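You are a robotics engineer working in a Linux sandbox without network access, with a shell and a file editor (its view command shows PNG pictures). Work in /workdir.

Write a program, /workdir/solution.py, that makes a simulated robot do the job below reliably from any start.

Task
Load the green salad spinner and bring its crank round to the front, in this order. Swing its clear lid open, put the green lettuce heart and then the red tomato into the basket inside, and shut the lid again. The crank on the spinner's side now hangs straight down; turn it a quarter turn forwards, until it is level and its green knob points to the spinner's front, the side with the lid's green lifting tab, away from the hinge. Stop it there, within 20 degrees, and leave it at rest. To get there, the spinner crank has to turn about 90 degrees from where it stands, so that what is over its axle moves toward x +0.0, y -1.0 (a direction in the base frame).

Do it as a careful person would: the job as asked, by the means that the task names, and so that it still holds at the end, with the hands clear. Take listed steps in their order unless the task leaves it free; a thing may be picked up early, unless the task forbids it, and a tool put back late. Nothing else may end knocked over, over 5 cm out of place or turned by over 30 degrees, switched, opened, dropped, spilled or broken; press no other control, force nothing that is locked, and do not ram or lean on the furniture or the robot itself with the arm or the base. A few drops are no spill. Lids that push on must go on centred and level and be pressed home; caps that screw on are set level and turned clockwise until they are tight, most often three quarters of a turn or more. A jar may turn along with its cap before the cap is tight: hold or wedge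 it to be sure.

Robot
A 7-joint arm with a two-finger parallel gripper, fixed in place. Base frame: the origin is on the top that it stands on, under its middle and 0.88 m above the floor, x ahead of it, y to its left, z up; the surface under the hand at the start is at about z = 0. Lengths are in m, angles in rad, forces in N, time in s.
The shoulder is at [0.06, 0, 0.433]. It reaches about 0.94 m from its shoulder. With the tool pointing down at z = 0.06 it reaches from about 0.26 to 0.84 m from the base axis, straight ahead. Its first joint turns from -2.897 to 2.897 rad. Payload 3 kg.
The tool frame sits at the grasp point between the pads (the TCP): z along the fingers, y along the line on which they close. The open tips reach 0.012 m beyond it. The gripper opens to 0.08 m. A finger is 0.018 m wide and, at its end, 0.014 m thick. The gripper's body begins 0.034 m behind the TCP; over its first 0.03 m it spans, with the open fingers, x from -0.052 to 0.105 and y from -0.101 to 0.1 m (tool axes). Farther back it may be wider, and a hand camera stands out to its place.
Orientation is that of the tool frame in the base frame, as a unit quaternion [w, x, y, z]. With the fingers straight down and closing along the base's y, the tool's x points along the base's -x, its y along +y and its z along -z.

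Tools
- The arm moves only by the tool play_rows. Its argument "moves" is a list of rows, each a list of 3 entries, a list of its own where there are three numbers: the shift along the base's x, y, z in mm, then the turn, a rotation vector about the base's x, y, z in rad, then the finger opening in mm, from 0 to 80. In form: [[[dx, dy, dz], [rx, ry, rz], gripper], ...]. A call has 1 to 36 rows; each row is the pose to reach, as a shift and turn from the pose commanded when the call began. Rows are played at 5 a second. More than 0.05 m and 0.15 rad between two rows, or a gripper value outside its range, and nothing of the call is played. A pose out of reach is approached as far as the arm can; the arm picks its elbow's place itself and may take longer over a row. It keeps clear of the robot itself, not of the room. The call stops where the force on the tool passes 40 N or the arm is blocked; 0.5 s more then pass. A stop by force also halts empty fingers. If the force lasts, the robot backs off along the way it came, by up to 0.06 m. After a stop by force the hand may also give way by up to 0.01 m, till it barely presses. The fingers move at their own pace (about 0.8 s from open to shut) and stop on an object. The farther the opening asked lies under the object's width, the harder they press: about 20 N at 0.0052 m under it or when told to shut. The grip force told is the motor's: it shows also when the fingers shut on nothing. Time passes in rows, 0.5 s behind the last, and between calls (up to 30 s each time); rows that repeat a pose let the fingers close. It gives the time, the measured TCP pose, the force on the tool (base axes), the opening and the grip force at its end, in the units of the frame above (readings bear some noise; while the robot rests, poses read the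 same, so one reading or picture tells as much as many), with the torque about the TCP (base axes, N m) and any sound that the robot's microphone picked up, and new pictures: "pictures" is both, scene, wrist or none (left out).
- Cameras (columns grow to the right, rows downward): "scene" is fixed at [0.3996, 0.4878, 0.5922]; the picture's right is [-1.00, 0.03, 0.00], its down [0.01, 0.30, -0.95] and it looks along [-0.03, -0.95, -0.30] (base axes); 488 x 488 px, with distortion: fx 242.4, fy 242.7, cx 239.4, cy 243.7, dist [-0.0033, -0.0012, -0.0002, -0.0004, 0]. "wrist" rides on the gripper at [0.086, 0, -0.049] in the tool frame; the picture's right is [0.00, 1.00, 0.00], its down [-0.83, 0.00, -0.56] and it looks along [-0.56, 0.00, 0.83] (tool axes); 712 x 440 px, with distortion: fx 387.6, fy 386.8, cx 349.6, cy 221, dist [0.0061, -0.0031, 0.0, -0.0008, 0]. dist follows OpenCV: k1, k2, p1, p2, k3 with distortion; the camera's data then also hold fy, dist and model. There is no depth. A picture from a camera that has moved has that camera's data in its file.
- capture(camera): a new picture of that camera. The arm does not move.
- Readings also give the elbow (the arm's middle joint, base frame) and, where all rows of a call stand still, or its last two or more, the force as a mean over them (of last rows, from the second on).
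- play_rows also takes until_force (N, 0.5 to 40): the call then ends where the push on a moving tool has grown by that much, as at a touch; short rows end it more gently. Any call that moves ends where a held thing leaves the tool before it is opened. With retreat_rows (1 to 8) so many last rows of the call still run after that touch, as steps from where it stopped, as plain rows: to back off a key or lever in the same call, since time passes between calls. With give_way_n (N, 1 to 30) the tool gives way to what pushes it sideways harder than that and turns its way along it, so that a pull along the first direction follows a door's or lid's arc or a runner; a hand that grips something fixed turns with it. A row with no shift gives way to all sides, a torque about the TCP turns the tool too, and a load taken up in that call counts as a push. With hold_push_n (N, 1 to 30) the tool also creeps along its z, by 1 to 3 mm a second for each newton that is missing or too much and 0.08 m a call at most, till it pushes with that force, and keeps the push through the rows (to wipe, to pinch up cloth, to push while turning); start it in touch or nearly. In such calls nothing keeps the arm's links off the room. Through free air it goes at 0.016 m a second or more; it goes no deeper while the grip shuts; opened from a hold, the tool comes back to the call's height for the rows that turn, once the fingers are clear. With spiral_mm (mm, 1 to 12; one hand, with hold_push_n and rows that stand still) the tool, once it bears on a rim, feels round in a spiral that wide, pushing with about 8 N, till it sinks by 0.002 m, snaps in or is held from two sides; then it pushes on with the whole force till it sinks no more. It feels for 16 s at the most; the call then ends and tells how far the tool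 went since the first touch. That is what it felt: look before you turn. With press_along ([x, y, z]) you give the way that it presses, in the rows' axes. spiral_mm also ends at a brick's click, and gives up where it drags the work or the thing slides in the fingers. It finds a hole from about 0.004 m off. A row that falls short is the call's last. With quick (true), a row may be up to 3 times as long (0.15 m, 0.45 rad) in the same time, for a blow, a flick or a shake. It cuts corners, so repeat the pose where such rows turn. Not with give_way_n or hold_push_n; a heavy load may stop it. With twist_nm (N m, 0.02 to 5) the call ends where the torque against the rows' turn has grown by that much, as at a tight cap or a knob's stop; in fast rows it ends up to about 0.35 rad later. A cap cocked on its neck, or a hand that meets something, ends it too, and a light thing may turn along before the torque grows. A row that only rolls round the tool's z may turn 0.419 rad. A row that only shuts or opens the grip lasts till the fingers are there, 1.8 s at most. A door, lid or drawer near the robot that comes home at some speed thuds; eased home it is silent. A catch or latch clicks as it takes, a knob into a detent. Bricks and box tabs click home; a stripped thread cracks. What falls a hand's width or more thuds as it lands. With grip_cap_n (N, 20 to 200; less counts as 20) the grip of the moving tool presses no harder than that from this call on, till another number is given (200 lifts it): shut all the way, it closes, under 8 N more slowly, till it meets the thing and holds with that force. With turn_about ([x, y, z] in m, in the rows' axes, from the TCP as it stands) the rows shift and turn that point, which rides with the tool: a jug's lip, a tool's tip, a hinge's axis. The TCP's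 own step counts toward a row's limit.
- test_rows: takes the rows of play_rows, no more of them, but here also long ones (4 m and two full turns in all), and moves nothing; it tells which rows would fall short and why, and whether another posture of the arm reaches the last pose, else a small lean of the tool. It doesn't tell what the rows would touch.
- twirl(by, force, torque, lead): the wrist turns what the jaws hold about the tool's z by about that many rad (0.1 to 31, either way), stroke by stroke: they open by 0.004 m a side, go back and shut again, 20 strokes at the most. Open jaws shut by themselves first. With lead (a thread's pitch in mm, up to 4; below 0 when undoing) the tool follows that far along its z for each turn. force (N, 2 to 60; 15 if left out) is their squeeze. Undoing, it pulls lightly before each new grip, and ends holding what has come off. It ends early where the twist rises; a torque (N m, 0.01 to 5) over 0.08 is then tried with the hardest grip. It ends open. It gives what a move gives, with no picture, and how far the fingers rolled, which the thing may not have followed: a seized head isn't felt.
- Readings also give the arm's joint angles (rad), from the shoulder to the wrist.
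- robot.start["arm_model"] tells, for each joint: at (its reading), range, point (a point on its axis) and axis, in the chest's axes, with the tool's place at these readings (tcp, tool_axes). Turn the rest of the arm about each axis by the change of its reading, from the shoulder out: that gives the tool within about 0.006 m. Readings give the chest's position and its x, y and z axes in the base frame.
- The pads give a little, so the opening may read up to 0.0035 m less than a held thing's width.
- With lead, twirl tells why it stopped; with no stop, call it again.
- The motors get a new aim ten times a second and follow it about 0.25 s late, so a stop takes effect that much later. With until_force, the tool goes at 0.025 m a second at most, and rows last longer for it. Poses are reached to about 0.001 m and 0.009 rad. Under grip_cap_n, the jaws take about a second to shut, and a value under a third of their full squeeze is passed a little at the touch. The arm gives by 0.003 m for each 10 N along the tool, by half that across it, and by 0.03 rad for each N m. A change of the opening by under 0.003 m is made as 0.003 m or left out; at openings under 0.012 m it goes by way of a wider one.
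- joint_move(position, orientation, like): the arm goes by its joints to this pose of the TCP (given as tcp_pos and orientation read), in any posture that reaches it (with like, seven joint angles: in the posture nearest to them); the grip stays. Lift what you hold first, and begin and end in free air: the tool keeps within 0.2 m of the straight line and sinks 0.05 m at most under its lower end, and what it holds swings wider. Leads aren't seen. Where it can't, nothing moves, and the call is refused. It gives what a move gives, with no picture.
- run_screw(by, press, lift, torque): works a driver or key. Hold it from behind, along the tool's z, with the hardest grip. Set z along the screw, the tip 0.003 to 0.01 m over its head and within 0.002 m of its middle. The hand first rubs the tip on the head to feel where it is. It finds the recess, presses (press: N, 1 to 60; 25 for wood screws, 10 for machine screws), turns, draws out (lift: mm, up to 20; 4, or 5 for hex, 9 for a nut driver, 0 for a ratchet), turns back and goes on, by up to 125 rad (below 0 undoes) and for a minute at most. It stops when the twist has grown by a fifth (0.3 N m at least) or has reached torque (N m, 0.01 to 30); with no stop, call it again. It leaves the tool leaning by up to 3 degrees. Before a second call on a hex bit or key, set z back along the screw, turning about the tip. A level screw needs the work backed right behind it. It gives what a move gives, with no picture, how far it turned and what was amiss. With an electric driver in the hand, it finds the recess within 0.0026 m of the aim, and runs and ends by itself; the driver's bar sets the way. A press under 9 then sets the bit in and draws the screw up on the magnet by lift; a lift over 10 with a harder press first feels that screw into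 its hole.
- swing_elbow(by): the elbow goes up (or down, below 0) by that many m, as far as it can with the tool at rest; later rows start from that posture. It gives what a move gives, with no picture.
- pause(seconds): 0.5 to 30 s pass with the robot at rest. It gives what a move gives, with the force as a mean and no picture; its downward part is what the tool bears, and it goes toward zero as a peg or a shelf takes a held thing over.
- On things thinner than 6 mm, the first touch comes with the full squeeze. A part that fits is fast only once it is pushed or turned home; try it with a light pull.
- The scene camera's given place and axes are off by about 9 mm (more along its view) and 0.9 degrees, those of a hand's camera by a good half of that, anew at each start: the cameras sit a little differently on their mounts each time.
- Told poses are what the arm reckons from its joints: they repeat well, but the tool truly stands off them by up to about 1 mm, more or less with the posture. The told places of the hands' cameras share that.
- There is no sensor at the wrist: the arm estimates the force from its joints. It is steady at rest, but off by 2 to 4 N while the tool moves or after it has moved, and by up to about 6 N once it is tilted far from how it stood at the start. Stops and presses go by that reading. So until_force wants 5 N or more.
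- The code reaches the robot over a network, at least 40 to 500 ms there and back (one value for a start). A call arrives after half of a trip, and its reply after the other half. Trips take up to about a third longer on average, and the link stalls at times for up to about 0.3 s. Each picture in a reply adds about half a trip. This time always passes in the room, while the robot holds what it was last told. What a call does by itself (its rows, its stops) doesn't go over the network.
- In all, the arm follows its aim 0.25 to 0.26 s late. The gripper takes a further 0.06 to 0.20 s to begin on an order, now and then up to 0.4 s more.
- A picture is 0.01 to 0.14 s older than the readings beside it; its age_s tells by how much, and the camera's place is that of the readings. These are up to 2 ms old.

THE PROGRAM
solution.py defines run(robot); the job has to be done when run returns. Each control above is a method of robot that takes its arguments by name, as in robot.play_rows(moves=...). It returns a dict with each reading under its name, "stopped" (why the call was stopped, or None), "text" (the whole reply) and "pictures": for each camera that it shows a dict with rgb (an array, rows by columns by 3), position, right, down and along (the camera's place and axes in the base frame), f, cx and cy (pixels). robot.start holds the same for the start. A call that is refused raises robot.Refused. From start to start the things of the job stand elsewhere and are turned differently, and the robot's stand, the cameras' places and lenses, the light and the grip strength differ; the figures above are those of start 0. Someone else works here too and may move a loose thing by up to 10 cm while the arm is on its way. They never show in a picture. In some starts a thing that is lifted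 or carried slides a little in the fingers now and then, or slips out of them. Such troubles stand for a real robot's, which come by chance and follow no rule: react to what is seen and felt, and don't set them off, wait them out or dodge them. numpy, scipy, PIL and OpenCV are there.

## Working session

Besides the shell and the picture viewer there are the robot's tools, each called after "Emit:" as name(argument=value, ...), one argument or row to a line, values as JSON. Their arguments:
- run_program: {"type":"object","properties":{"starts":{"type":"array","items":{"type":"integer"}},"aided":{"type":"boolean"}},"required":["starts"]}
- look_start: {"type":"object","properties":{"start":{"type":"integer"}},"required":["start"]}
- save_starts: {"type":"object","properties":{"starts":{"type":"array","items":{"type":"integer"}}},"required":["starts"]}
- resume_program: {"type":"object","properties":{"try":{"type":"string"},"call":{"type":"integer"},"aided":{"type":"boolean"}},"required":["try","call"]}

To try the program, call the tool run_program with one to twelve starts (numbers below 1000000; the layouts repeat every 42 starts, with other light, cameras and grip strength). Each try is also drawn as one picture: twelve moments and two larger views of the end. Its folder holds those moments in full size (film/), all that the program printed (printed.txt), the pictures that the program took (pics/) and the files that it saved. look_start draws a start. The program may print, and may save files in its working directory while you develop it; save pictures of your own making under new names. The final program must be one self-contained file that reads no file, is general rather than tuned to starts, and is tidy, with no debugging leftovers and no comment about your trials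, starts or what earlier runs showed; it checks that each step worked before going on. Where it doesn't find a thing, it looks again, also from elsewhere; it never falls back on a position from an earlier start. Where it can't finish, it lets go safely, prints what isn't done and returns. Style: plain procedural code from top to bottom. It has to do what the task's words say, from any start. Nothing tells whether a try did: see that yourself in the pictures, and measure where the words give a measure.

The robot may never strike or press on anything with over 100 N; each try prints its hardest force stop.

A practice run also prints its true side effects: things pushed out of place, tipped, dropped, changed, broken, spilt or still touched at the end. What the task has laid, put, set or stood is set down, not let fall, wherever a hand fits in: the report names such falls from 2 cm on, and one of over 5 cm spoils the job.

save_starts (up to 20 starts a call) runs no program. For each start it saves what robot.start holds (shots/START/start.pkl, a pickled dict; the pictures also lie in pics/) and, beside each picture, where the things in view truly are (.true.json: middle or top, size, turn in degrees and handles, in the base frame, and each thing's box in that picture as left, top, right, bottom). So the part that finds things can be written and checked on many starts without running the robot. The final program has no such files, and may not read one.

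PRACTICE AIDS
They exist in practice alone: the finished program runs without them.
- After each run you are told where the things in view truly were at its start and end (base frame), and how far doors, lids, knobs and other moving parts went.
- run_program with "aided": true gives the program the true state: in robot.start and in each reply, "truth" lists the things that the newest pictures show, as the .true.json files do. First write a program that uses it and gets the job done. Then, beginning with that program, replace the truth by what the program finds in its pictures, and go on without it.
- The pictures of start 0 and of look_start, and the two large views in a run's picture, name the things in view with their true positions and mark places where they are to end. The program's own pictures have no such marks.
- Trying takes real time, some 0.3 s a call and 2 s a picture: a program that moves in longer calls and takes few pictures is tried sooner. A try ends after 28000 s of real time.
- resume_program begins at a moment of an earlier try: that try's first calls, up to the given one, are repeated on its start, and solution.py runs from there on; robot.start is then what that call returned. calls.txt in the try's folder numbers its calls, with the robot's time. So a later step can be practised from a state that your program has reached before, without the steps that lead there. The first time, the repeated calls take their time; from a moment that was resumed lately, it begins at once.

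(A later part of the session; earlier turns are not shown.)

```bash
cd /workdir; ls; cat build.sh; wc -l src/*; cat src/10_model*
```

```text
base.py
basketopt.py
build.sh
calib.py
dbg.py
dbg2.py
dev.py
ed.py
exp1.py
exp2.py
exp3.py
exp4.py
exp5.py
kin.py
lg.sh
lidsearch.py
mock.py
mont.py
my
offl.py
pics
runs
shots
shotsheet.py
solution.py
src
src_ctx3
src_ctx4
src_old
start0
t1.py
t10.py
t11.py
t12.py
t13.py
t14.py
t15.py
t16.py
t17.py
t18.py
t19.py
t2.py
t20.py
t3.py
t4.py
t5.py
t6.py
t7.py
t8.py
t9.py
tab.py
vis.py
#!/bin/bash
cd /workdir
if [ "$1" = final ]; then cat src/*.py > solution.py; else cat src/*.py dbg2.py $1 > solution.py; fi
python3 -m pyflakes solution.py 2>/dev/null; python3 -c "import runpy;runpy.run_path('solution.py')"
  288 src/10_model.py
  141 src/20_motion.py
  234 src/30_seeing.py
  405 src/40_steps.py
 1068 total
"""Open the salad spinner, load the lettuce heart and the tomato, shut it, turn its crank to the front.

Spinner frame: the origin is on the counter under the middle of the lid, its y points to the lifting
tab, its z up, and the crank is on its -x side. A pose is a pair (position, rotation matrix).
"""
import itertools

import cv2
import numpy as np
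from scipy.ndimage import binary_fill_holes, distance_transform_edt
from scipy.optimize import least_squares
from scipy.spatial import cKDTree
from scipy.spatial.transform import Rotation

UP = np.array([0.0, 0.0, 1.0])
ACROSS = np.array([1.0, 0.0, 0.0])

LETTUCE = {"name": "lettuce heart", "length": 0.081, "width": 0.05, "waist": 0.016}
TOMATO = {"name": "tomato", "length": 0.06, "width": 0.06, "waist": 0.025}

# The spinner's own measures, in its frame.
HINGE = np.array([0.0, -0.125, 0.165])
LID_RADIUS = 0.12
LID_TOP = 0.17
LID_OPEN = np.radians(97)
TAB_GRIP = np.array([0.0, 0.136, 0.1665])
TAB_WIDTH = 0.06
AXLE = np.array([-0.216, 0.0, 0.074])
CRANK_RADIUS = 0.042
KNOB_WIDTH = 0.024
BASKET_FLOOR = 0.049

# Room that the arm keeps out of, as (lower corner, upper corner).
TAB = [((-0.03, 0.11, 0.16), (0.03, 0.146, 0.17))]
FITTINGS = [((-0.17, -0.035, 0), (-0.1, 0.035, 0.097)),    # gearbox
            ((-0.166, -0.032, 0), (-0.1, 0.032, 0.1005)),
            ((-0.187, -0.007, 0.02), (-0.17, 0.007, 0.081)),   # axle
            ((-0.025, -0.135, 0.1), (0.025, -0.113, 0.17))]    # hinge
KITCHEN = [                                                # round the spinner as it is first found
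    ((-2, -1, 0), (2, -0.2, 2)),                           # wall
    ((-2, -0.2, 0.645), (2, 0.025, 2)),                    # shelves
    ((-2, -0.2, 0), (-0.337, 0.025, 0.085)),               # appliances beside the crank
    ((-2, -0.2, 0), (-0.347, 0.02, 0.195)),
    ((0.19, -0.2, 0), (2, 0.125, 0.24)),                   # appliances on the other side
    ((0.23, -0.2, 0), (2, 0.05, 0.58)),
    ((0.245, 0.16, 0), (0.5, 0.33, 0.11)),                 # glassware
]
BOARD = [((-0.15, 0.19, -1), (0.188, 0.338, 0.008))]
DISH = (np.array([-0.283, 0.25]), 0.087, 0.02)             # middle, radius, height
ROBOT_STAND = [((-0.195, -0.131, 0.067), (0.147, 0.216, 0.101)),   # plate
               ((-0.1, -0.1, 0), (0.12, 0.12, 0.1)),               # pedestal
               ((-0.1, -0.095, 0.1), (0.11, 0.095, 0.19))]         # foot
ROBOT_POST = (np.array([-0.17, 0.16]), 0.035, 2)
FRUIT_RADIUS = 0.035
HELD_RADIUS = 0.055
LOOSE_THINGS_TOP = 0.11


# ---------------------------------------------------------------- geometry

def unit(v):
    v = np.asarray(v, float)
    return v / np.linalg.norm(v, axis=-1, keepdims=True)


def turn(axis, angle):
    """Rotation matrix of an angle about an axis."""
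    return Rotation.from_rotvec(np.multiply.outer(angle, unit(axis))).as_matrix()


def turn_between(a, b):
    """Rotation vector that takes orientation a to orientation b."""
    return Rotation.from_matrix(b @ np.swapaxes(a, -1, -2)).as_rotvec()


def hand_down(heading, pitch=0.0, roll=0.0):
    """Fingers down with the camera toward a heading; pitch raises the camera, roll one end of the hand."""
    down = np.diag([1.0, -1.0, -1.0])
    return turn(UP, heading) @ down @ turn((0, 1, 0), pitch) @ turn((1, 0, 0), roll)


def subdivide(poses, step, angle):
    """Poses after the first, along straight legs, at most a step and an angle apart."""
    fine = []
    for (p0, r0), (p1, r1) in zip(poses, poses[1:]):
        w = turn_between(r0, r1)
        n = max(1, int(np.ceil(max(np.linalg.norm(p1 - p0) / step, np.linalg.norm(w) / angle))))
        fine += [(p0 + (p1 - p0) * s, Rotation.from_rotvec(w * s).as_matrix() @ r0)
                 for s in np.arange(1, n + 1) / n]
    return fine


def spinner_frame(place):
    """Origin and axes of the spinner for its place (x, y, yaw)."""
    return np.array([place[0], place[1], 0.0]), turn(UP, place[2])


def from_spinner(place, points):
    origin, axes = spinner_frame(place)
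    return np.asarray(points, float) @ axes.T + origin


def to_spinner(place, points):
    origin, axes = spinner_frame(place)
    return (np.asarray(points, float) - origin) @ axes


def spinner_pose(place, point, rotation):
    return from_spinner(place, point), turn(UP, place[2]) @ rotation


def on_lid(points, angle):
    """Where points of the shut lid are when it is open by an angle."""
    return (np.asarray(points, float) - HINGE) @ turn(ACROSS, angle).T + HINGE


def knob_at(angle):
    """Middle of the knob with the crank turned forwards by an angle from hanging down."""
    return AXLE + CRANK_RADIUS * np.array([0.0, np.sin(angle), -np.cos(angle)])


def lattice(*axes):
    return np.array(list(itertools.product(*axes)), float)


# ---------------------------------------------------------------- arm and clearance

def hand_balls(opening):
    """Balls (x, y, z, radius) that cover the gripper closely, in the tool frame."""
    along = np.linspace(-0.093, 0.093, 11)
    fingers = np.array([-1, 1]) * opening / 2
    return np.vstack([lattice((-0.011, 0.011), along, (-0.042, -0.06), (0.008,)),
                      lattice((-0.013, 0.013), along[1:-1:2], (-0.08, -0.1), (0.014,)),
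                      lattice((-0.01, 0.01), along[[0, -1]], (-0.08, -0.102), (0.009,)),
                      lattice((-0.046, -0.034), (-0.011, 0.011), (-0.048, -0.072), (0.006,)),
                      [(0.089, 0, -0.054, 0.018), (0.055, 0, -0.074, 0.01), (0, 0, -0.135, 0.048)],
                      lattice((-0.022, 0.022), (-0.07,), (-0.13,), (0.022,)),
                      lattice((-0.004, 0.004), fingers + (-0.007, 0.007), (0.006, -0.008), (0.007,)),
                      lattice((0,), fingers + (-0.016, 0.016), (-0.024,), (0.012,))])


def rough_balls(held):
    """A few balls that cover the open gripper, and a held thing of some radius."""
    return np.vstack([lattice((0,), np.linspace(-0.082, 0.082, 5), (-0.052, -0.092), (0.026,)),
                      lattice((0,), (-0.05, 0.05), (-0.005,), (0.018,)),
                      [(0.089, 0, -0.054, 0.02), (-0.038, 0, -0.06, 0.024), (0, 0, -0.135, 0.048),
                       (0, -0.06, -0.13, 0.04), (0, 0, 0.01, held)]])


def forward(arm, joints):
    """TCP, tool axes, joint points and joint axes for rows of joint angles."""
    rotation = np.tile(np.eye(3), (len(joints), 1, 1))
    shift = np.zeros((len(joints), 3))
    points, axes = [], []
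    for i in range(7):
        points.append(rotation @ arm["point"][i] + shift)
        axes.append(rotation @ arm["axis"][i])
        rotation = rotation @ turn(arm["axis"][i], joints[:, i] - arm["at"][i])
        shift = points[-1] - rotation @ arm["point"][i]
    return rotation @ arm["tcp"] + shift, rotation @ arm["tool"], np.stack(points, 1), np.stack(axes, 1)


def settle(arm, joints, pose, rounds):
    """Least joint changes toward a pose, as the arm itself makes them; also the error that is left."""
    for _ in range(rounds + 1):
        tcp, tool, points, axes = forward(arm, joints)
        error = np.hstack([pose[0] - tcp, 0.3 * turn_between(tool, pose[1])])
        settled = joints
        jacobian = np.concatenate([np.cross(axes, tcp[:, None] - points), 0.3 * axes], 2)
        normal = np.swapaxes(jacobian, 1, 2) @ jacobian + 1e-4 * np.eye(6)
        step = (jacobian @ np.linalg.solve(normal, error[..., None]))[..., 0]
        step *= 0.4 / np.maximum(0.4, np.abs(step).max(1, keepdims=True))
        joints = np.clip(joints + step, arm["range"][:, 0], arm["range"][:, 1])
    return settled, np.linalg.norm(error, axis=1)


def box_distance(points, boxes):
    nearest = np.full(points.shape[:-1], np.inf)
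    for low, high in boxes:
        outside = np.maximum(np.subtract(low, points), points - high)
        distance = np.linalg.norm(np.maximum(outside, 0), axis=-1) + np.minimum(outside.max(-1), 0)
        nearest = np.minimum(nearest, distance)
    return nearest


def post_distance(points, middle, radius, top):
    radial = np.linalg.norm(points[..., :2] - middle[:2], axis=-1) - radius
    above = points[..., 2] - top
    return np.hypot(np.maximum(radial, 0), np.maximum(above, 0)) + np.minimum(np.maximum(radial, above), 0)


def room_distance(job, points):
    """Distance from points to the furniture, the stand, the spinner, and its lid and any fruit where given."""
    local, kitchen = to_spinner(job["place"], points), to_spinner(job["kitchen"], points)
    distances = [box_distance(points, ROBOT_STAND), post_distance(points, *ROBOT_POST),
                 box_distance(kitchen, KITCHEN), post_distance(kitchen, *DISH),
                 box_distance(local, FITTINGS), post_distance(local, np.zeros(2), LID_RADIUS, job["rim"])]
    if job["lid"] is not None:
        shut = on_lid(local, -job["lid"])
        disc = np.maximum(post_distance(shut, np.zeros(2), LID_RADIUS, LID_TOP), 0.16 - shut[..., 2])
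        distances += [disc, box_distance(shut, TAB)]
    if job["fruit"] is not None:
        distances.append(job["fruit"].query(points, distance_upper_bound=0.1)[0])
    return np.min(distances, 0)


def ground_height(job, points, margin=0.0):
    """Height of the counter or the board under points."""
    return BOARD[0][1][2] * (box_distance(to_spinner(job["kitchen"], points) * (1, 1, 0), BOARD) < margin)


def hand_clearance(job, tcp, tool, balls, floor):
    """Least room round the gripper for rows of poses."""
    points = tcp[:, None] + balls[:, :3] @ np.swapaxes(tool, 1, 2)
    column = post_distance(points, job["arm"]["point"][0], 0.075, 0.5)
    return (np.min([room_distance(job, points), column, points[..., 2] - floor], 0) - balls[:, 3]).min(1)


def arm_clearance(job, joints):
    """Least room round the links from the upper arm to the wrist, for rows of joint angles."""
    tcp, _, p, a = forward(job["arm"], joints)
    shoulder, elbow, wrist = p[:, 1], p[:, 3], p[:, 5]
    upper = [(shoulder + 0.18 * a[:, 2], 0.07), (shoulder + 0.28 * a[:, 2], 0.07),
             (elbow + 0.055 * a[:, 3], 0.065), (elbow - 0.055 * a[:, 3], 0.065),
             (wrist - 0.34 * a[:, 4], 0.068), (wrist - 0.26 * a[:, 4], 0.065)]
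    lower = [(wrist - 0.18 * a[:, 4] + 0.05 * a[:, 5], 0.055), (wrist - 0.1 * a[:, 4] + 0.08 * a[:, 5], 0.047),
             (wrist + 0.075 * a[:, 5], 0.058), (wrist, 0.06),
             (tcp - 0.18 * a[:, 6], 0.047), (tcp - 0.24 * a[:, 6], 0.055)]
    points = np.stack([ball[0] for ball in upper + lower], 1)
    radii = np.array([ball[1] for ball in upper + lower])
    room = np.minimum(room_distance(job, points), points[..., 2] - 0.05) - radii
    near = points[:, len(upper):]
    body = [post_distance(near, job["arm"]["point"][0], 0.06, 0.45)]
    body += [np.linalg.norm(near - (shoulder + s * a[:, 1])[:, None], axis=2) - 0.06 for s in (-0.06, 0.06)]
    return np.minimum(room.min(1), (np.min(body, 0) - radii[len(upper):]).min(1))


def plan_posture(job, poses):
    """The posture at the first pose from which the arm best follows all the poses, and its cost."""
    arm = job["arm"]
    bearing = np.arctan2(*(poses[0][0] - arm["point"][0])[1::-1])
    seeds = [(bearing - swing, lean, swing, 2.5, flip, 0.8, roll) for swing, lean, flip, roll
             in lattice(np.linspace(-1.5, 1.5, 7), (-0.7, 0.4), (-2, 0, 2), (-2.6, -0.8, 1))]
    joints, error = settle(arm, np.vstack([seeds, job["joints"]]), poses[0], 30)
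    first = joints = joints[error < 0.001]
    if not len(first):
        return None, np.inf
    track, fault = [joints], np.zeros(len(joints))
    for pose in subdivide(poses, 0.03, 0.1):
        joints, error = settle(arm, joints, pose, 3)
        fault += (error > 0.002) + (np.abs(joints - track[-1]).max(1) > 0.35)
        track.append(joints)
    track = np.array(track)
    room = arm_clearance(job, track.reshape(-1, 7)).reshape(len(track), -1).min(0)
    slack = np.minimum(track - arm["range"][:, 0], arm["range"][:, 1] - track).min((0, 2))
    cost = (40 * np.maximum(0.06 - room, 0) + 6 * np.maximum(0.3 - slack, 0)
            + 0.3 * np.abs(track[..., 2]).max(0) + 0.1 * np.abs(track[..., 4]).max(0)
            + 0.1 * np.linalg.norm(first - job["joints"], axis=1))
    cost[(fault > 0) | (room < 0.012) | (slack < 0.04)] = np.inf
    return first[np.argmin(cost)], cost.min()


def best_option(job, options, opening):
    """Of options (cost, poses, detail), the one that is best made and the posture to begin it in."""
    balls, ranked = hand_balls(opening), []
    for option in options:
        way = option[1][:1] + subdivide(option[1], 0.015, 0.1)
        room = hand_clearance(job, *map(np.array, zip(*way)), balls, -1).min()
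        if room > 0.002:
            ranked.append((option[0] + 100 * max(0.015 - room, 0), option))
    best, lowest = (None, None), np.inf
    for cost, option in sorted(ranked, key=lambda entry: entry[0]):
        if cost + 0.5 >= lowest:
            break
        posture, effort = plan_posture(job, option[1])
        if cost + effort < lowest:
            best, lowest = (option, posture), cost + effort
    return best


def read_arm(start):
    """The arm's model in the base frame."""
    model = start["arm_model"]
    origin, axes = np.array(start["chest position"]), np.array(start["chest axes"])
    return {"at": np.array(model["at"]), "range": np.array(model["range"]),
            "point": np.array(model["point"]) @ axes + origin, "axis": unit(np.array(model["axis"]) @ axes),
            "tcp": np.array(model["tcp"]) @ axes + origin,
            "tool": Rotation.from_matrix((np.array(model["tool_axes"]) @ axes).T).as_matrix()}
```

```bash
cd /workdir; cat src/20_motion*
```

```text
# ---------------------------------------------------------------- moving

def note(job, reply):
    """Keep the newest readings."""
    w, x, y, z = reply["orientation"]
    job["pose"] = (np.array(reply["tcp_pos"], float), Rotation.from_quat([x, y, z, w]).as_matrix())
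    job["joints"] = np.array(reply["joint angles"], float)
    job["gap"] = reply["finger_gap"]
    job["reply"] = reply


def backed(pose, distance):
    """A pose drawn back along the fingers."""
    return pose[0] - distance * pose[1][:, 2], pose[1]


def raised(pose, height):
    return np.array([pose[0][0], pose[0][1], height]), pose[1]


def follow(job, poses, step=0.03, **options):
    """Take the tool through poses along straight legs. Tells whether it got to the last one."""
    fine = subdivide([job["aim"]] + list(poses), step, 0.1)
    for first in range(0, len(fine), 36):
        part = fine[first:first + 36]
        rows = [[(1000 * (p - job["aim"][0])).tolist(), turn_between(job["aim"][1], r).tolist(),
                 1000 * job["opening"]] for p, r in part]
        reply = job["robot"].play_rows(moves=rows, **options)
        note(job, reply)
        if reply["stopped"] or np.linalg.norm(job["pose"][0] - part[-1][0]) > 0.008:
            job["aim"] = job["pose"]
            return False
        job["aim"] = part[-1]
    return True


def set_fingers(job, opening, **options):
    job["opening"] = opening
    follow(job, [job["aim"]] * 2, **options)


def leg_room(job, starts, ends, balls):
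    """Room round the arm and the hand along straight legs in joint space, and the tool's way length."""
    share = np.linspace(0, 1, 24)[:, None]
    joints = (starts[:, None] + share * (ends - starts)[:, None]).reshape(-1, 7)
    tcp, tool, _, _ = forward(job["arm"], joints)
    room = np.minimum(hand_clearance(job, tcp, tool, balls, LOOSE_THINGS_TOP), arm_clearance(job, joints))
    length = np.linalg.norm(np.diff(tcp.reshape(-1, len(share), 3), axis=1), axis=2).sum(1)
    return room.reshape(-1, len(share)), length


def plan_route(job, goal):
    """Postures that lead to the goal in free air, or None."""
    start = job["joints"]
    balls = rough_balls(HELD_RADIUS * holding(job))
    direct = leg_room(job, start[None], goal[None], balls)[0][0]
    wanted_out = np.minimum(direct[0] - 0.004 + np.linspace(0, 0.12, len(direct)), 0.035)
    wanted_in = np.minimum(direct[-1] - 0.004 + np.linspace(0.12, 0, len(direct)), 0.035)
    if np.all(direct >= np.minimum(wanted_out, wanted_in)):
        return [goal]
    low, high = job["arm"]["range"].T
    chance = np.random.default_rng(0)
    best, lowest = None, np.inf
    for spread in np.linspace(0.1, 1.2, 12):
        vias = start + chance.uniform(0.1, 0.9, (150, 1)) * (goal - start)
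        if best and spread > 0.45:      # shorten the best way so far
            vias, spread = vias + chance.uniform(0.4, 1, (150, 1)) * (best[0] - vias), 0.12
        vias = np.clip(vias + chance.normal(0, spread, (150, 7)), low + 0.25, high - 0.25)
        room, way_out = leg_room(job, start[None], vias, balls)
        free = np.all(room >= wanted_out, 1) & (forward(job["arm"], vias)[0][:, 2] < 0.62)
        for via, way in zip(vias[free], way_out[free]):
            cost = np.linalg.norm(via - start) + np.linalg.norm(via - goal) + 3 * way
            if cost < lowest:
                room, way_in = leg_room(job, via[None], goal[None], balls)
                if np.all(room >= wanted_in) and cost + 3 * way_in[0] < lowest:
                    best, lowest = [via, goal], cost + 3 * way_in[0]
    return best


def joint_step(job, posture, pose):
    """One short move by the joints; where that is refused, the tool takes the same way in rows."""
    x, y, z, w = Rotation.from_matrix(pose[1]).as_quat()
    try:
        reply = job["robot"].joint_move(position=pose[0].tolist(), orientation=[w, x, y, z], like=posture.tolist())
    except job["robot"].Refused:
        tcp, tool, _, _ = forward(job["arm"], np.linspace(job["joints"], posture, 8)[1:-1])
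        return follow(job, list(zip(tcp, tool)) + [pose], step=0.02)
    note(job, reply)
    job["aim"] = job["pose"] if reply["stopped"] else pose
    return not reply["stopped"]


def travel(job, goal, pose):
    """Go through free air to a posture, which puts the tool at the pose. Tells whether it got there."""
    if np.abs(goal - job["joints"]).max() < 0.03:
        return follow(job, [pose])
    route = plan_route(job, goal)
    if route is None:
        return False
    stops = []
    for a, b in zip([job["joints"]] + route, route):
        count = int(np.ceil(np.abs((b - a) * (1, 1, 1, 1, 0.8, 0.8, 0.4)).max() / 0.7 + 1e-6))
        stops += list(np.linspace(a, b, count + 1)[1:])
    poses = list(zip(*forward(job["arm"], np.array(stops))[:2]))[:-1] + [pose]
    return all(joint_step(job, posture, pose) for posture, pose in zip(stops, poses))


def begin_best(job, options, opening=0.08, **room):
    """Go to the first pose of the best option that can be reached, and return that option or None.

    Further keywords change the model of the room for judging the options, not for the way there.
    """
    held = holding(job)
    for _ in range(4):
        option, posture = best_option(dict(job, **room), options, opening)
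        if option is None or travel(job, posture, option[1][0]):
            return option
        if held and not holding(job):
            break
        options = [other for other in options if other is not option]
    return None


def holding(job):
    return job["reply"]["finger_force"] > 2 and job["gap"] > 0.025


def view_from(job, target, directions, distance, turned=False):
    """Aim the hand camera at a point, along an early one of some directions in the spinner's axes."""
    offset, axis = job["mount"]
    options = []
    for rank, direction in enumerate(unit(directions) @ turn(UP, job["place"][2]).T):
        aimed = Rotation.align_vectors([direction], [axis])[0].as_matrix()
        for rotation in turn(direction, np.linspace(0, 2 * np.pi, 12, endpoint=False)) @ aimed:
            pose = (target - distance * direction - rotation @ offset, rotation)
            alike = rotation[:, 1] @ job["pose"][1][:, 1]
            cost = 2 * max(alike + 0.4, 0) if turned else 0.2 * (1 - alike)
            options.append((cost + 0.6 * rank + 1 + rotation[2, 2], [pose], None))
    return begin_best(job, options) is not None
```

```bash
cd /workdir; cat src/40_steps*
```

```text
# ---------------------------------------------------------------- measuring the spinner

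def photograph(job, camera="wrist"):
    return develop(job["robot"].capture(camera=camera)["pictures"][camera], wide=camera == "scene")


def spinner_state(job):
    return np.concatenate([job["place"], (job["lid"], job["crank"]), job["mount error"]])


def adopt(job, state):
    job["place"], job["lid"], job["crank"], job["mount error"] = state[:3], state[3], state[4], state[5:]


def measure(job, pictures, needed, place=0.002, lid=0.001, crank=0.05, mount=0.0, starts=None):
    """Update what is known of the spinner, within the doubts given, if every picture shows the needed edges."""
    doubt = np.array([place, place, 5 * place, lid, crank, mount, mount] + [2 * mount] * 4)
    state, counts = fit_spinner(pictures, spinner_state(job), doubt, starts)
    if np.all(counts >= needed):
        adopt(job, state)
    return np.all(counts >= needed)


def survey(job, lids):
    """Look at the whole spinner and find it near its last place, its lid at one of some angles.

    Returns the picture that showed it, or None.
    """
    views = [(0, -0.7, -1), (0.4, -0.6, -1), (-0.4, -0.6, -1), (0, -0.35, -1), (0.7, -0.7, -1), (-0.7, -0.7, -1)]
    for first in (0, 2, 4):
        rise = np.sin(job["lid"])
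        target = from_spinner(job["place"], (-0.03, 0, 0.12 + 0.12 * rise))
        view_from(job, target, views[first:] + views[:first], 0.42 + 0.05 * rise, turned=first > 0)
        picture = photograph(job)
        state = locate(picture, spinner_state(job), lids, 0.12, (20, 0, 8, 0))
        if state is not None:
            adopt(job, state)
            return picture
    return None


def resurvey(job):
    return survey(job, np.radians(np.arange(0, 101, 4))) is not None


def spot_spinner(job, camera):
    """Take the best match anywhere in a camera's view as the spinner's rough place."""
    places = lattice(np.arange(-0.9, 0.9, 0.025), np.arange(-0.9, 0.9, 0.025), np.radians(np.arange(0, 360, 15)))
    distance = np.linalg.norm(places[:, :2], axis=1)
    facing = places[:, 0] * np.sin(places[:, 2]) > places[:, 1] * np.cos(places[:, 2])
    places = places[facing & (distance > 0.3) & (distance < 0.9)]
    job["place"], score = search_spinner(photograph(job, camera), places, 0, 0)
    return score > 4


def measure_shut_spinner(job):
    """Measure the shut spinner in three views, which also tell how the hand camera sits on its mount."""
    pictures = [survey(job, [0.0])]
    if pictures[0] is None:
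        return False
    starts = [spinner_state(job)]
    job["kitchen"], job["lid"] = job["place"], 0.0
    view_from(job, from_spinner(job["place"], (-0.02, 0.02, 0.12)), [(0.25, -0.1, -1), (0, -0.1, -1)], 0.35, turned=True)
    pictures.append(photograph(job))
    starts.append(locate(pictures[1], starts[0], [0.0], 0.05, (15, 0, 0, 0)))
    if starts[1] is None or not measure(job, pictures, (15, 0, 0, 0), place=0.02, mount=0.005, starts=starts):
        return False
    view_from(job, from_spinner(job["place"], (0, 0.12, LID_TOP)), [(0, -0.15, -1), (0, 0.3, -1)], 0.18, turned=True)
    return measure(job, pictures + [photograph(job)], (15, 0, 0, 0), place=0.02, mount=0.005)


def find_spinner(job):
    """Spot the spinner with one camera or the other, then measure it from near by."""
    for camera, spin in (("scene", 0), ("wrist", 0), ("scene", 0), ("wrist", 0.8), ("wrist", -1.6)):
        follow(job, [(job["aim"][0], turn(UP, spin) @ job["aim"][1])])
        job["lid"], job["crank"], job["mount error"] = 0.0, 0.0, np.zeros(6)
        if not spot_spinner(job, camera):
            continue
        front = turn(UP, job["place"][2])[:, 1]
        job["kitchen"] = job["place"] + 0.07 * front      # a margin while the place is rough
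        if job["aim"][0][2] > 0.55:                       # draw back from the shelves
            follow(job, [(job["aim"][0] + 0.08 * front, job["aim"][1])], step=0.02)
        if measure_shut_spinner(job):
            job["kitchen"] = job["place"]
            return True
    return False


def measure_lid(job):
    """Measure the lid from close to its tab."""
    return measure(job, [photograph(job)], (20, 0, 0, 0), lid=0.05)


def measure_crank(job):
    """Measure the crank from above and from the front."""
    pictures = []
    for directions in ([(0, -0.1, -1), (0.15, -0.2, -1), (0.3, -0.1, -1)],
                       [(0, -0.8, -1), (0.15, -0.8, -1), (0, -0.55, -1), (0.3, -0.6, -1)]):
        if view_from(job, from_spinner(job["place"], AXLE), directions, 0.27):
            pictures.append(photograph(job))
    if len(pictures) < 2:
        return False
    angles = np.radians(np.arange(-90, 270, 2))
    knobs = from_spinner(job["place"], [knob_at(angle) for angle in angles])
    green = [values_at(cv2.GaussianBlur(picture["green"], (0, 0), 6),
                       project(corrected(picture, job["mount error"]), knobs)[None], -1)[0] for picture in pictures]
    job["crank"] = angles[np.argmax(np.sum(green, 0))]
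    return measure(job, pictures, (0, 0, 10, 15), crank=0.3)


# ---------------------------------------------------------------- lid and crank

def work_handle(job, way_in, arc, way_out, width, force):
    """Go in, grip a handle, take it along an arc, let go and draw back. Returns where the tool let go of it."""
    reached = arc[0][0]
    if follow(job, way_in) and follow(job, arc[:1], step=0.004, until_force=8):
        set_fingers(job, 0.0)
        if abs(job["gap"] - width) < 0.006:
            follow(job, arc[1:], step=0.005, until_force=force)
            reached = job["pose"][0]
        set_fingers(job, min(width + 0.025, 0.08))
    follow(job, [(job["aim"][0] + way_out[0] - arc[-1][0], job["aim"][1])])
    return reached


def lid_stroke(job, end, hand):
    """Poses that take the tab by its two ends and swing the lid to an angle."""
    arc = [spinner_pose(job["place"], on_lid(TAB_GRIP, a), hand) for a in np.linspace(job["lid"], end, 9)]
    return [backed(arc[0], 0.045)] + arc + [backed(arc[-1], 0.045)]


def lid_options(job, goal):
    """Strokes toward an angle that are short, so that the tab hardly turns in the pads."""
    left = goal - job["lid"]
    options = []
    for extra in (0, 1):
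        end = job["lid"] + left / (np.ceil(abs(left) / np.radians(36)) + extra)
        liked = np.radians(30) + 0.55 * max(end, job["lid"])
        for pitch, side in lattice(np.radians(np.arange(-5, 106, 5)), (1, -1)):
            hand = hand_down(-side * np.pi / 2, side * pitch)
            cost = abs(pitch - liked) + 1.5 * extra + 0.3 * (side < 0)
            options.append((cost, lid_stroke(job, end, hand), (end, hand)))
    return options


def swing_lid(job, goal, tolerance):
    """Swing the lid to an angle, with a look before and after each stroke."""
    for _ in range(12):
        option = begin_best(job, lid_options(job, goal), lid=None)
        if option is None:
            return False
        seen = measure_lid(job)
        end, hand = option[2]
        shutting = end < 0.001
        poses = lid_stroke(job, end - 0.012 * shutting, hand)
        if seen and np.linalg.norm(poses[0][0] - option[1][0][0]) < 0.012:
            tab = work_handle(job, poses[:1], poses[1:-1], poses[-1], TAB_WIDTH, 9 if shutting else 20)
            _, ahead, above = to_spinner(job["place"], tab) - HINGE
            job["lid"] = np.arctan2(above, ahead)
            seen = measure_lid(job)
        if not seen and not resurvey(job):
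            return False
        if abs(goal - job["lid"]) < tolerance:
            return True
    return False


def open_lid(job):
    return swing_lid(job, LID_OPEN, np.radians(5))


def shut_lid(job):
    return swing_lid(job, 0.0, np.radians(1.5))


def crank_stroke(job, end, hand, roll):
    """Poses that take the knob from above and turn with it to an angle."""
    arc = [spinner_pose(job["place"], knob_at(a) + 0.004 * UP, turn(ACROSS, roll + a - job["crank"]) @ hand)
           for a in np.linspace(job["crank"], end, 7)]
    return [raised(arc[0], 0.25), raised(arc[0], 0.14)] + arc + [raised(arc[-1], 0.25)]


def turn_crank(job):
    """Turn the crank until it is seen to stand level, pointing to the front."""
    for _ in range(8):
        if not measure_crank(job):
            if not resurvey(job):
                return False
            continue
        left = np.pi / 2 - job["crank"]
        if abs(left) < np.radians(7):
            return True
        end = job["crank"] + left / np.ceil(abs(left) / np.radians(55))
        options = [(abs(shift), crank_stroke(job, end, hand_down(np.pi, -tilt), shift + (job["crank"] - end) / 2), None)
                   for tilt, shift in np.radians(lattice((9, 12, 15, 18, 21), (-10, 0, 10)))]
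        option = begin_best(job, options, KNOB_WIDTH + 0.025)
        if option is None:
            return False
        set_fingers(job, KNOB_WIDTH + 0.025)
        work_handle(job, option[1][:2], option[1][2:-1], option[1][-1], KNOB_WIDTH, 20)
        set_fingers(job, 0.08)
    return False


# ---------------------------------------------------------------- lettuce and tomato

def look_for(job, item, spot):
    """The sighting of an item outside the spinner that is nearest to a spot, and the picture; or None."""
    picture = corrected(photograph(job), job["mount error"])
    height = item["waist"] + ground_height(job, spot)
    found = [blob for blob in sightings(picture, item, spinner_state(job), height)
             if np.linalg.norm(blob[0][:2] - job["place"][:2]) > LID_RADIUS]
    return min(found, key=lambda blob: np.linalg.norm(blob[0] - spot)) + (picture,) if found else None


def find_item(job, item):
    """Find an item and measure it from straight above: where it last was, where the scene camera has it, or all over."""
    above = [(0, 0, -1), (0, 0.3, -1), (0.3, 0, -1), (-0.3, 0, -1), (0, -0.3, -1), (0.4, 0.4, -1), (-0.4, 0.4, -1)]
    spots = [item["middle"]] if "middle" in item else []
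    spots += [blob[0] for blob in sightings(photograph(job, "scene"), item, spinner_state(job), item["waist"])
              if to_spinner(job["kitchen"], blob[0])[1] > -0.2][:3]
    spots += list(from_spinner(job["kitchen"], lattice((0, 0.28, -0.28, 0.55, -0.55), (0.28, 0.5, 0.08), (0,))))
    for spot in spots:
        for _ in range(3):
            found = view_from(job, spot, above, 0.34) and look_for(job, item, spot)
            if not found:
                break
            centred = np.linalg.norm(found[0][:2] - spot[:2]) < 0.04
            spot = found[0]
            if centred:
                item["middle"], item["heading"] = found[:2]
                item["fruit"] = fruit_round(found[2], item)
                return True
    return False


def grasp_poses(job, item, heading, pitch, roll, offset):
    """Poses that go down to an item: high above it, two on the way in, and the grip."""
    hand = hand_down(heading, pitch, roll)
    grip = item["middle"] - offset * np.array([np.cos(heading), np.sin(heading), 0])
    balls = hand_balls(0.08)
    points = grip + balls[:, :3] @ hand.T
    rise = np.max(ground_height(job, points, 0.008) + 0.003 + balls[:, 3] - points[:, 2])
    grip = (grip + max(rise, 0.003 if item["length"] == item["width"] else 0) * UP, hand)
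    return [raised(backed(grip, 0.085), 0.2), backed(grip, 0.085), backed(grip, 0.05), grip]


def grasp_options(job, item):
    """Grips across the item's width; a long item is best taken aslant, so that it reaches deep into the basket."""
    if item["length"] == item["width"]:
        choices = [(pitch + 4 * abs(roll), heading, pitch, roll, 0.0) for heading, pitch, roll
                   in np.radians(lattice(np.arange(0, 360, 15), (0, 15, 30, 40, 48), (-8, 0, 8)))]
    else:
        slants = np.radians(lattice((0, 180), (-24, -17, -9, 0, 9, 17, 24), (0, 20, 33, 40, 46, 52), (-8, 0, 8)))
        choices = [(2 * abs(pitch - 0.7) + 6 * abs(skew) + 4 * abs(roll) + 3000 * offset ** 2,
                    item["heading"] + half + skew, pitch, roll, offset)
                   for half, skew, pitch, roll in slants for offset in (0, 0.008, 0.015, 0.021, 0.026)]
    options = []
    for cost, heading, pitch, roll, offset in choices:
        poses = grasp_poses(job, item, heading, pitch, roll, offset)
        cost += sum(np.linalg.norm(turn_between(hand, poses[-1][1])) < 0.2 for hand in item["failed"])
        width = item["width"] * np.sqrt(1 - (2 * max(offset - 0.007, 0) / item["length"]) ** 2)
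        options.append((cost, poses, width))
    return options


def tighten(job):
    """Close the fingers by small steps until they hold firmly."""
    while job["reply"]["finger_force"] < 5.5 and job["opening"] > 0.026:
        set_fingers(job, job["opening"] - 0.0035)


def grip_item(job, poses, width):
    """Go down to an item, grip it gently, since shutting fully would crush it, and draw it back."""
    follow(job, poses[2:], step=0.003, until_force=8)
    if np.linalg.norm(job["pose"][0] - poses[-1][0]) < 0.005:
        set_fingers(job, width - 0.0085)
        tighten(job)
    if not holding(job):
        set_fingers(job, 0.08)
    follow(job, poses[1:2], step=0.012)


def pick(job, item):
    """Take a found item and lift it, looking on the way in whether it still lies there."""
    option = begin_best(job, grasp_options(job, item), fruit=item["fruit"])
    if option is None:
        return False
    _, poses, width = option
    for stage, pose in enumerate(poses[:3]):
        found = (stage == 0 or follow(job, [pose], step=0.015)) and look_for(job, item, item["middle"])
        if not found or np.linalg.norm(found[0][:2] - item["middle"][:2]) > 0.012:
            break
    else:
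        shift = (found[0] - item["middle"]) * (1, 1, 0)
        item["poses"] = poses = [(position + shift, hand) for position, hand in poses]
        grip_item(job, poses, width)
        if not holding(job):
            item["failed"].append(poses[-1][1])
    follow(job, poses[1:2] * (stage > 0) + [raised(poses[0], 0.22)], step=0.02)
    return holding(job)


def basket_poses(job, heading, side):
    """The hand is wider than the basket: it goes in leaning, off the middle, with one end dipping inside."""
    hand = hand_down(heading, 0, -side * np.radians(20))
    spot = turn(UP, heading) @ (-0.008, -side * 0.035, 0)
    return [spinner_pose(job["place"], spot + height * UP, hand) for height in (0.26, 0.22, 0.095)]


def put_in(job):
    """Lower what the hand holds into the basket, beside what lies there, and let go."""
    options = []
    for heading, side in lattice(np.radians(np.arange(0, 360, 20)), (-1, 1)):
        poses = basket_poses(job, heading, side)
        crowding = sum(max(0.08 - np.linalg.norm(poses[-1][0][:2] - other[:2]), 0) for other in job["inside"])
        options.append((60 * crowding, poses, None))
    option = begin_best(job, options, job["gap"], rim=BASKET_FLOOR)
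    if option is None or not holding(job):
        return
    poses = option[1]
    tighten(job)
    if follow(job, poses[1:2], step=0.015) and follow(job, [raised(poses[2], 0.14)], step=0.005, until_force=8):
        follow(job, poses[2:], step=0.002, until_force=6)
    if job["pose"][0][2] < 0.135:
        set_fingers(job, min(job["gap"] + 0.012, 0.08))
    follow(job, poses[:1], step=0.012)


def put_back(job, item):
    """Set a held item down where it was taken from, or else on what lies under the hand."""
    poses = item["poses"]
    if begin_best(job, [(0, [raised(poses[0], 0.22)] + poses[1:], None)], job["gap"]):
        follow(job, poses[1:3], step=0.015)
    else:
        poses = [job["aim"]] * 3 + [raised(job["aim"], poses[3][0][2])]
    follow(job, poses[3:], step=0.003, until_force=6)
    set_fingers(job, 0.08)
    follow(job, poses[1::-1], step=0.015)


def in_basket(job, item):
    """Look into the basket, from a second side if need be, and tell whether the item lies in it."""
    for directions in ([(0, -0.25, -1), (0, -0.05, -1), (0.25, -0.2, -1)], [(-0.3, -0.2, -1), (0.3, -0.2, -1)]):
        view_from(job, from_spinner(job["place"], (0, 0, 0.08)), directions, 0.33)
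        picture = corrected(photograph(job), job["mount error"])
        for middle, _ in sightings(picture, item, spinner_state(job), BASKET_FLOOR + item["waist"]):
            if np.linalg.norm(middle[:2] - job["place"][:2]) < 0.085:
                job["inside"].append(middle)
                return True
    return False


def load(job, item):
    """Bring an item into the basket, taking it anew where it was moved, missed or lost."""
    item = dict(item, failed=[])
    for _ in range(8):
        if not find_item(job, item):
            return in_basket(job, item)
        carried = pick(job, item)
        for attempt in range(3):
            if holding(job) and (attempt == 0 or resurvey(job)):
                put_in(job)
        if holding(job):
            put_back(job, item)
        set_fingers(job, 0.08)
        if carried and in_basket(job, item):
            return True
    return False


def load_lettuce(job):
    return load(job, LETTUCE)


def load_tomato(job):
    return load(job, TOMATO)


# ---------------------------------------------------------------- the job

def begin(robot):
    """What the steps share: the robot, its newest readings and what is known of the room."""
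    job = {"robot": robot, "arm": read_arm(robot.start), "opening": 0.08,
           "rim": LID_TOP, "fruit": None, "inside": []}
    note(job, robot.start)
    job["aim"] = tcp, tool = job["pose"]
    camera = robot.start["pictures"]["wrist"]
    job["mount"] = (np.array(camera["position"]) - tcp) @ tool, unit(np.array(camera["along"]) @ tool)
    return job


def run(robot):
    job = begin(robot)
    steps = [("find the spinner", find_spinner), ("open the lid", open_lid),
             ("put the lettuce heart in", load_lettuce), ("put the tomato in", load_tomato),
             ("shut the lid", shut_lid), ("turn the crank to the front", turn_crank)]
    for number, (_, step) in enumerate(steps):
        if not step(job):
            set_fingers(job, 0.08)
            print("Not done:", ", ".join(name for name, _ in steps[number:]))
            return
    print("Done: lettuce heart and tomato in, lid shut, crank %.0f degrees from hanging." % np.degrees(job["crank"]))
```

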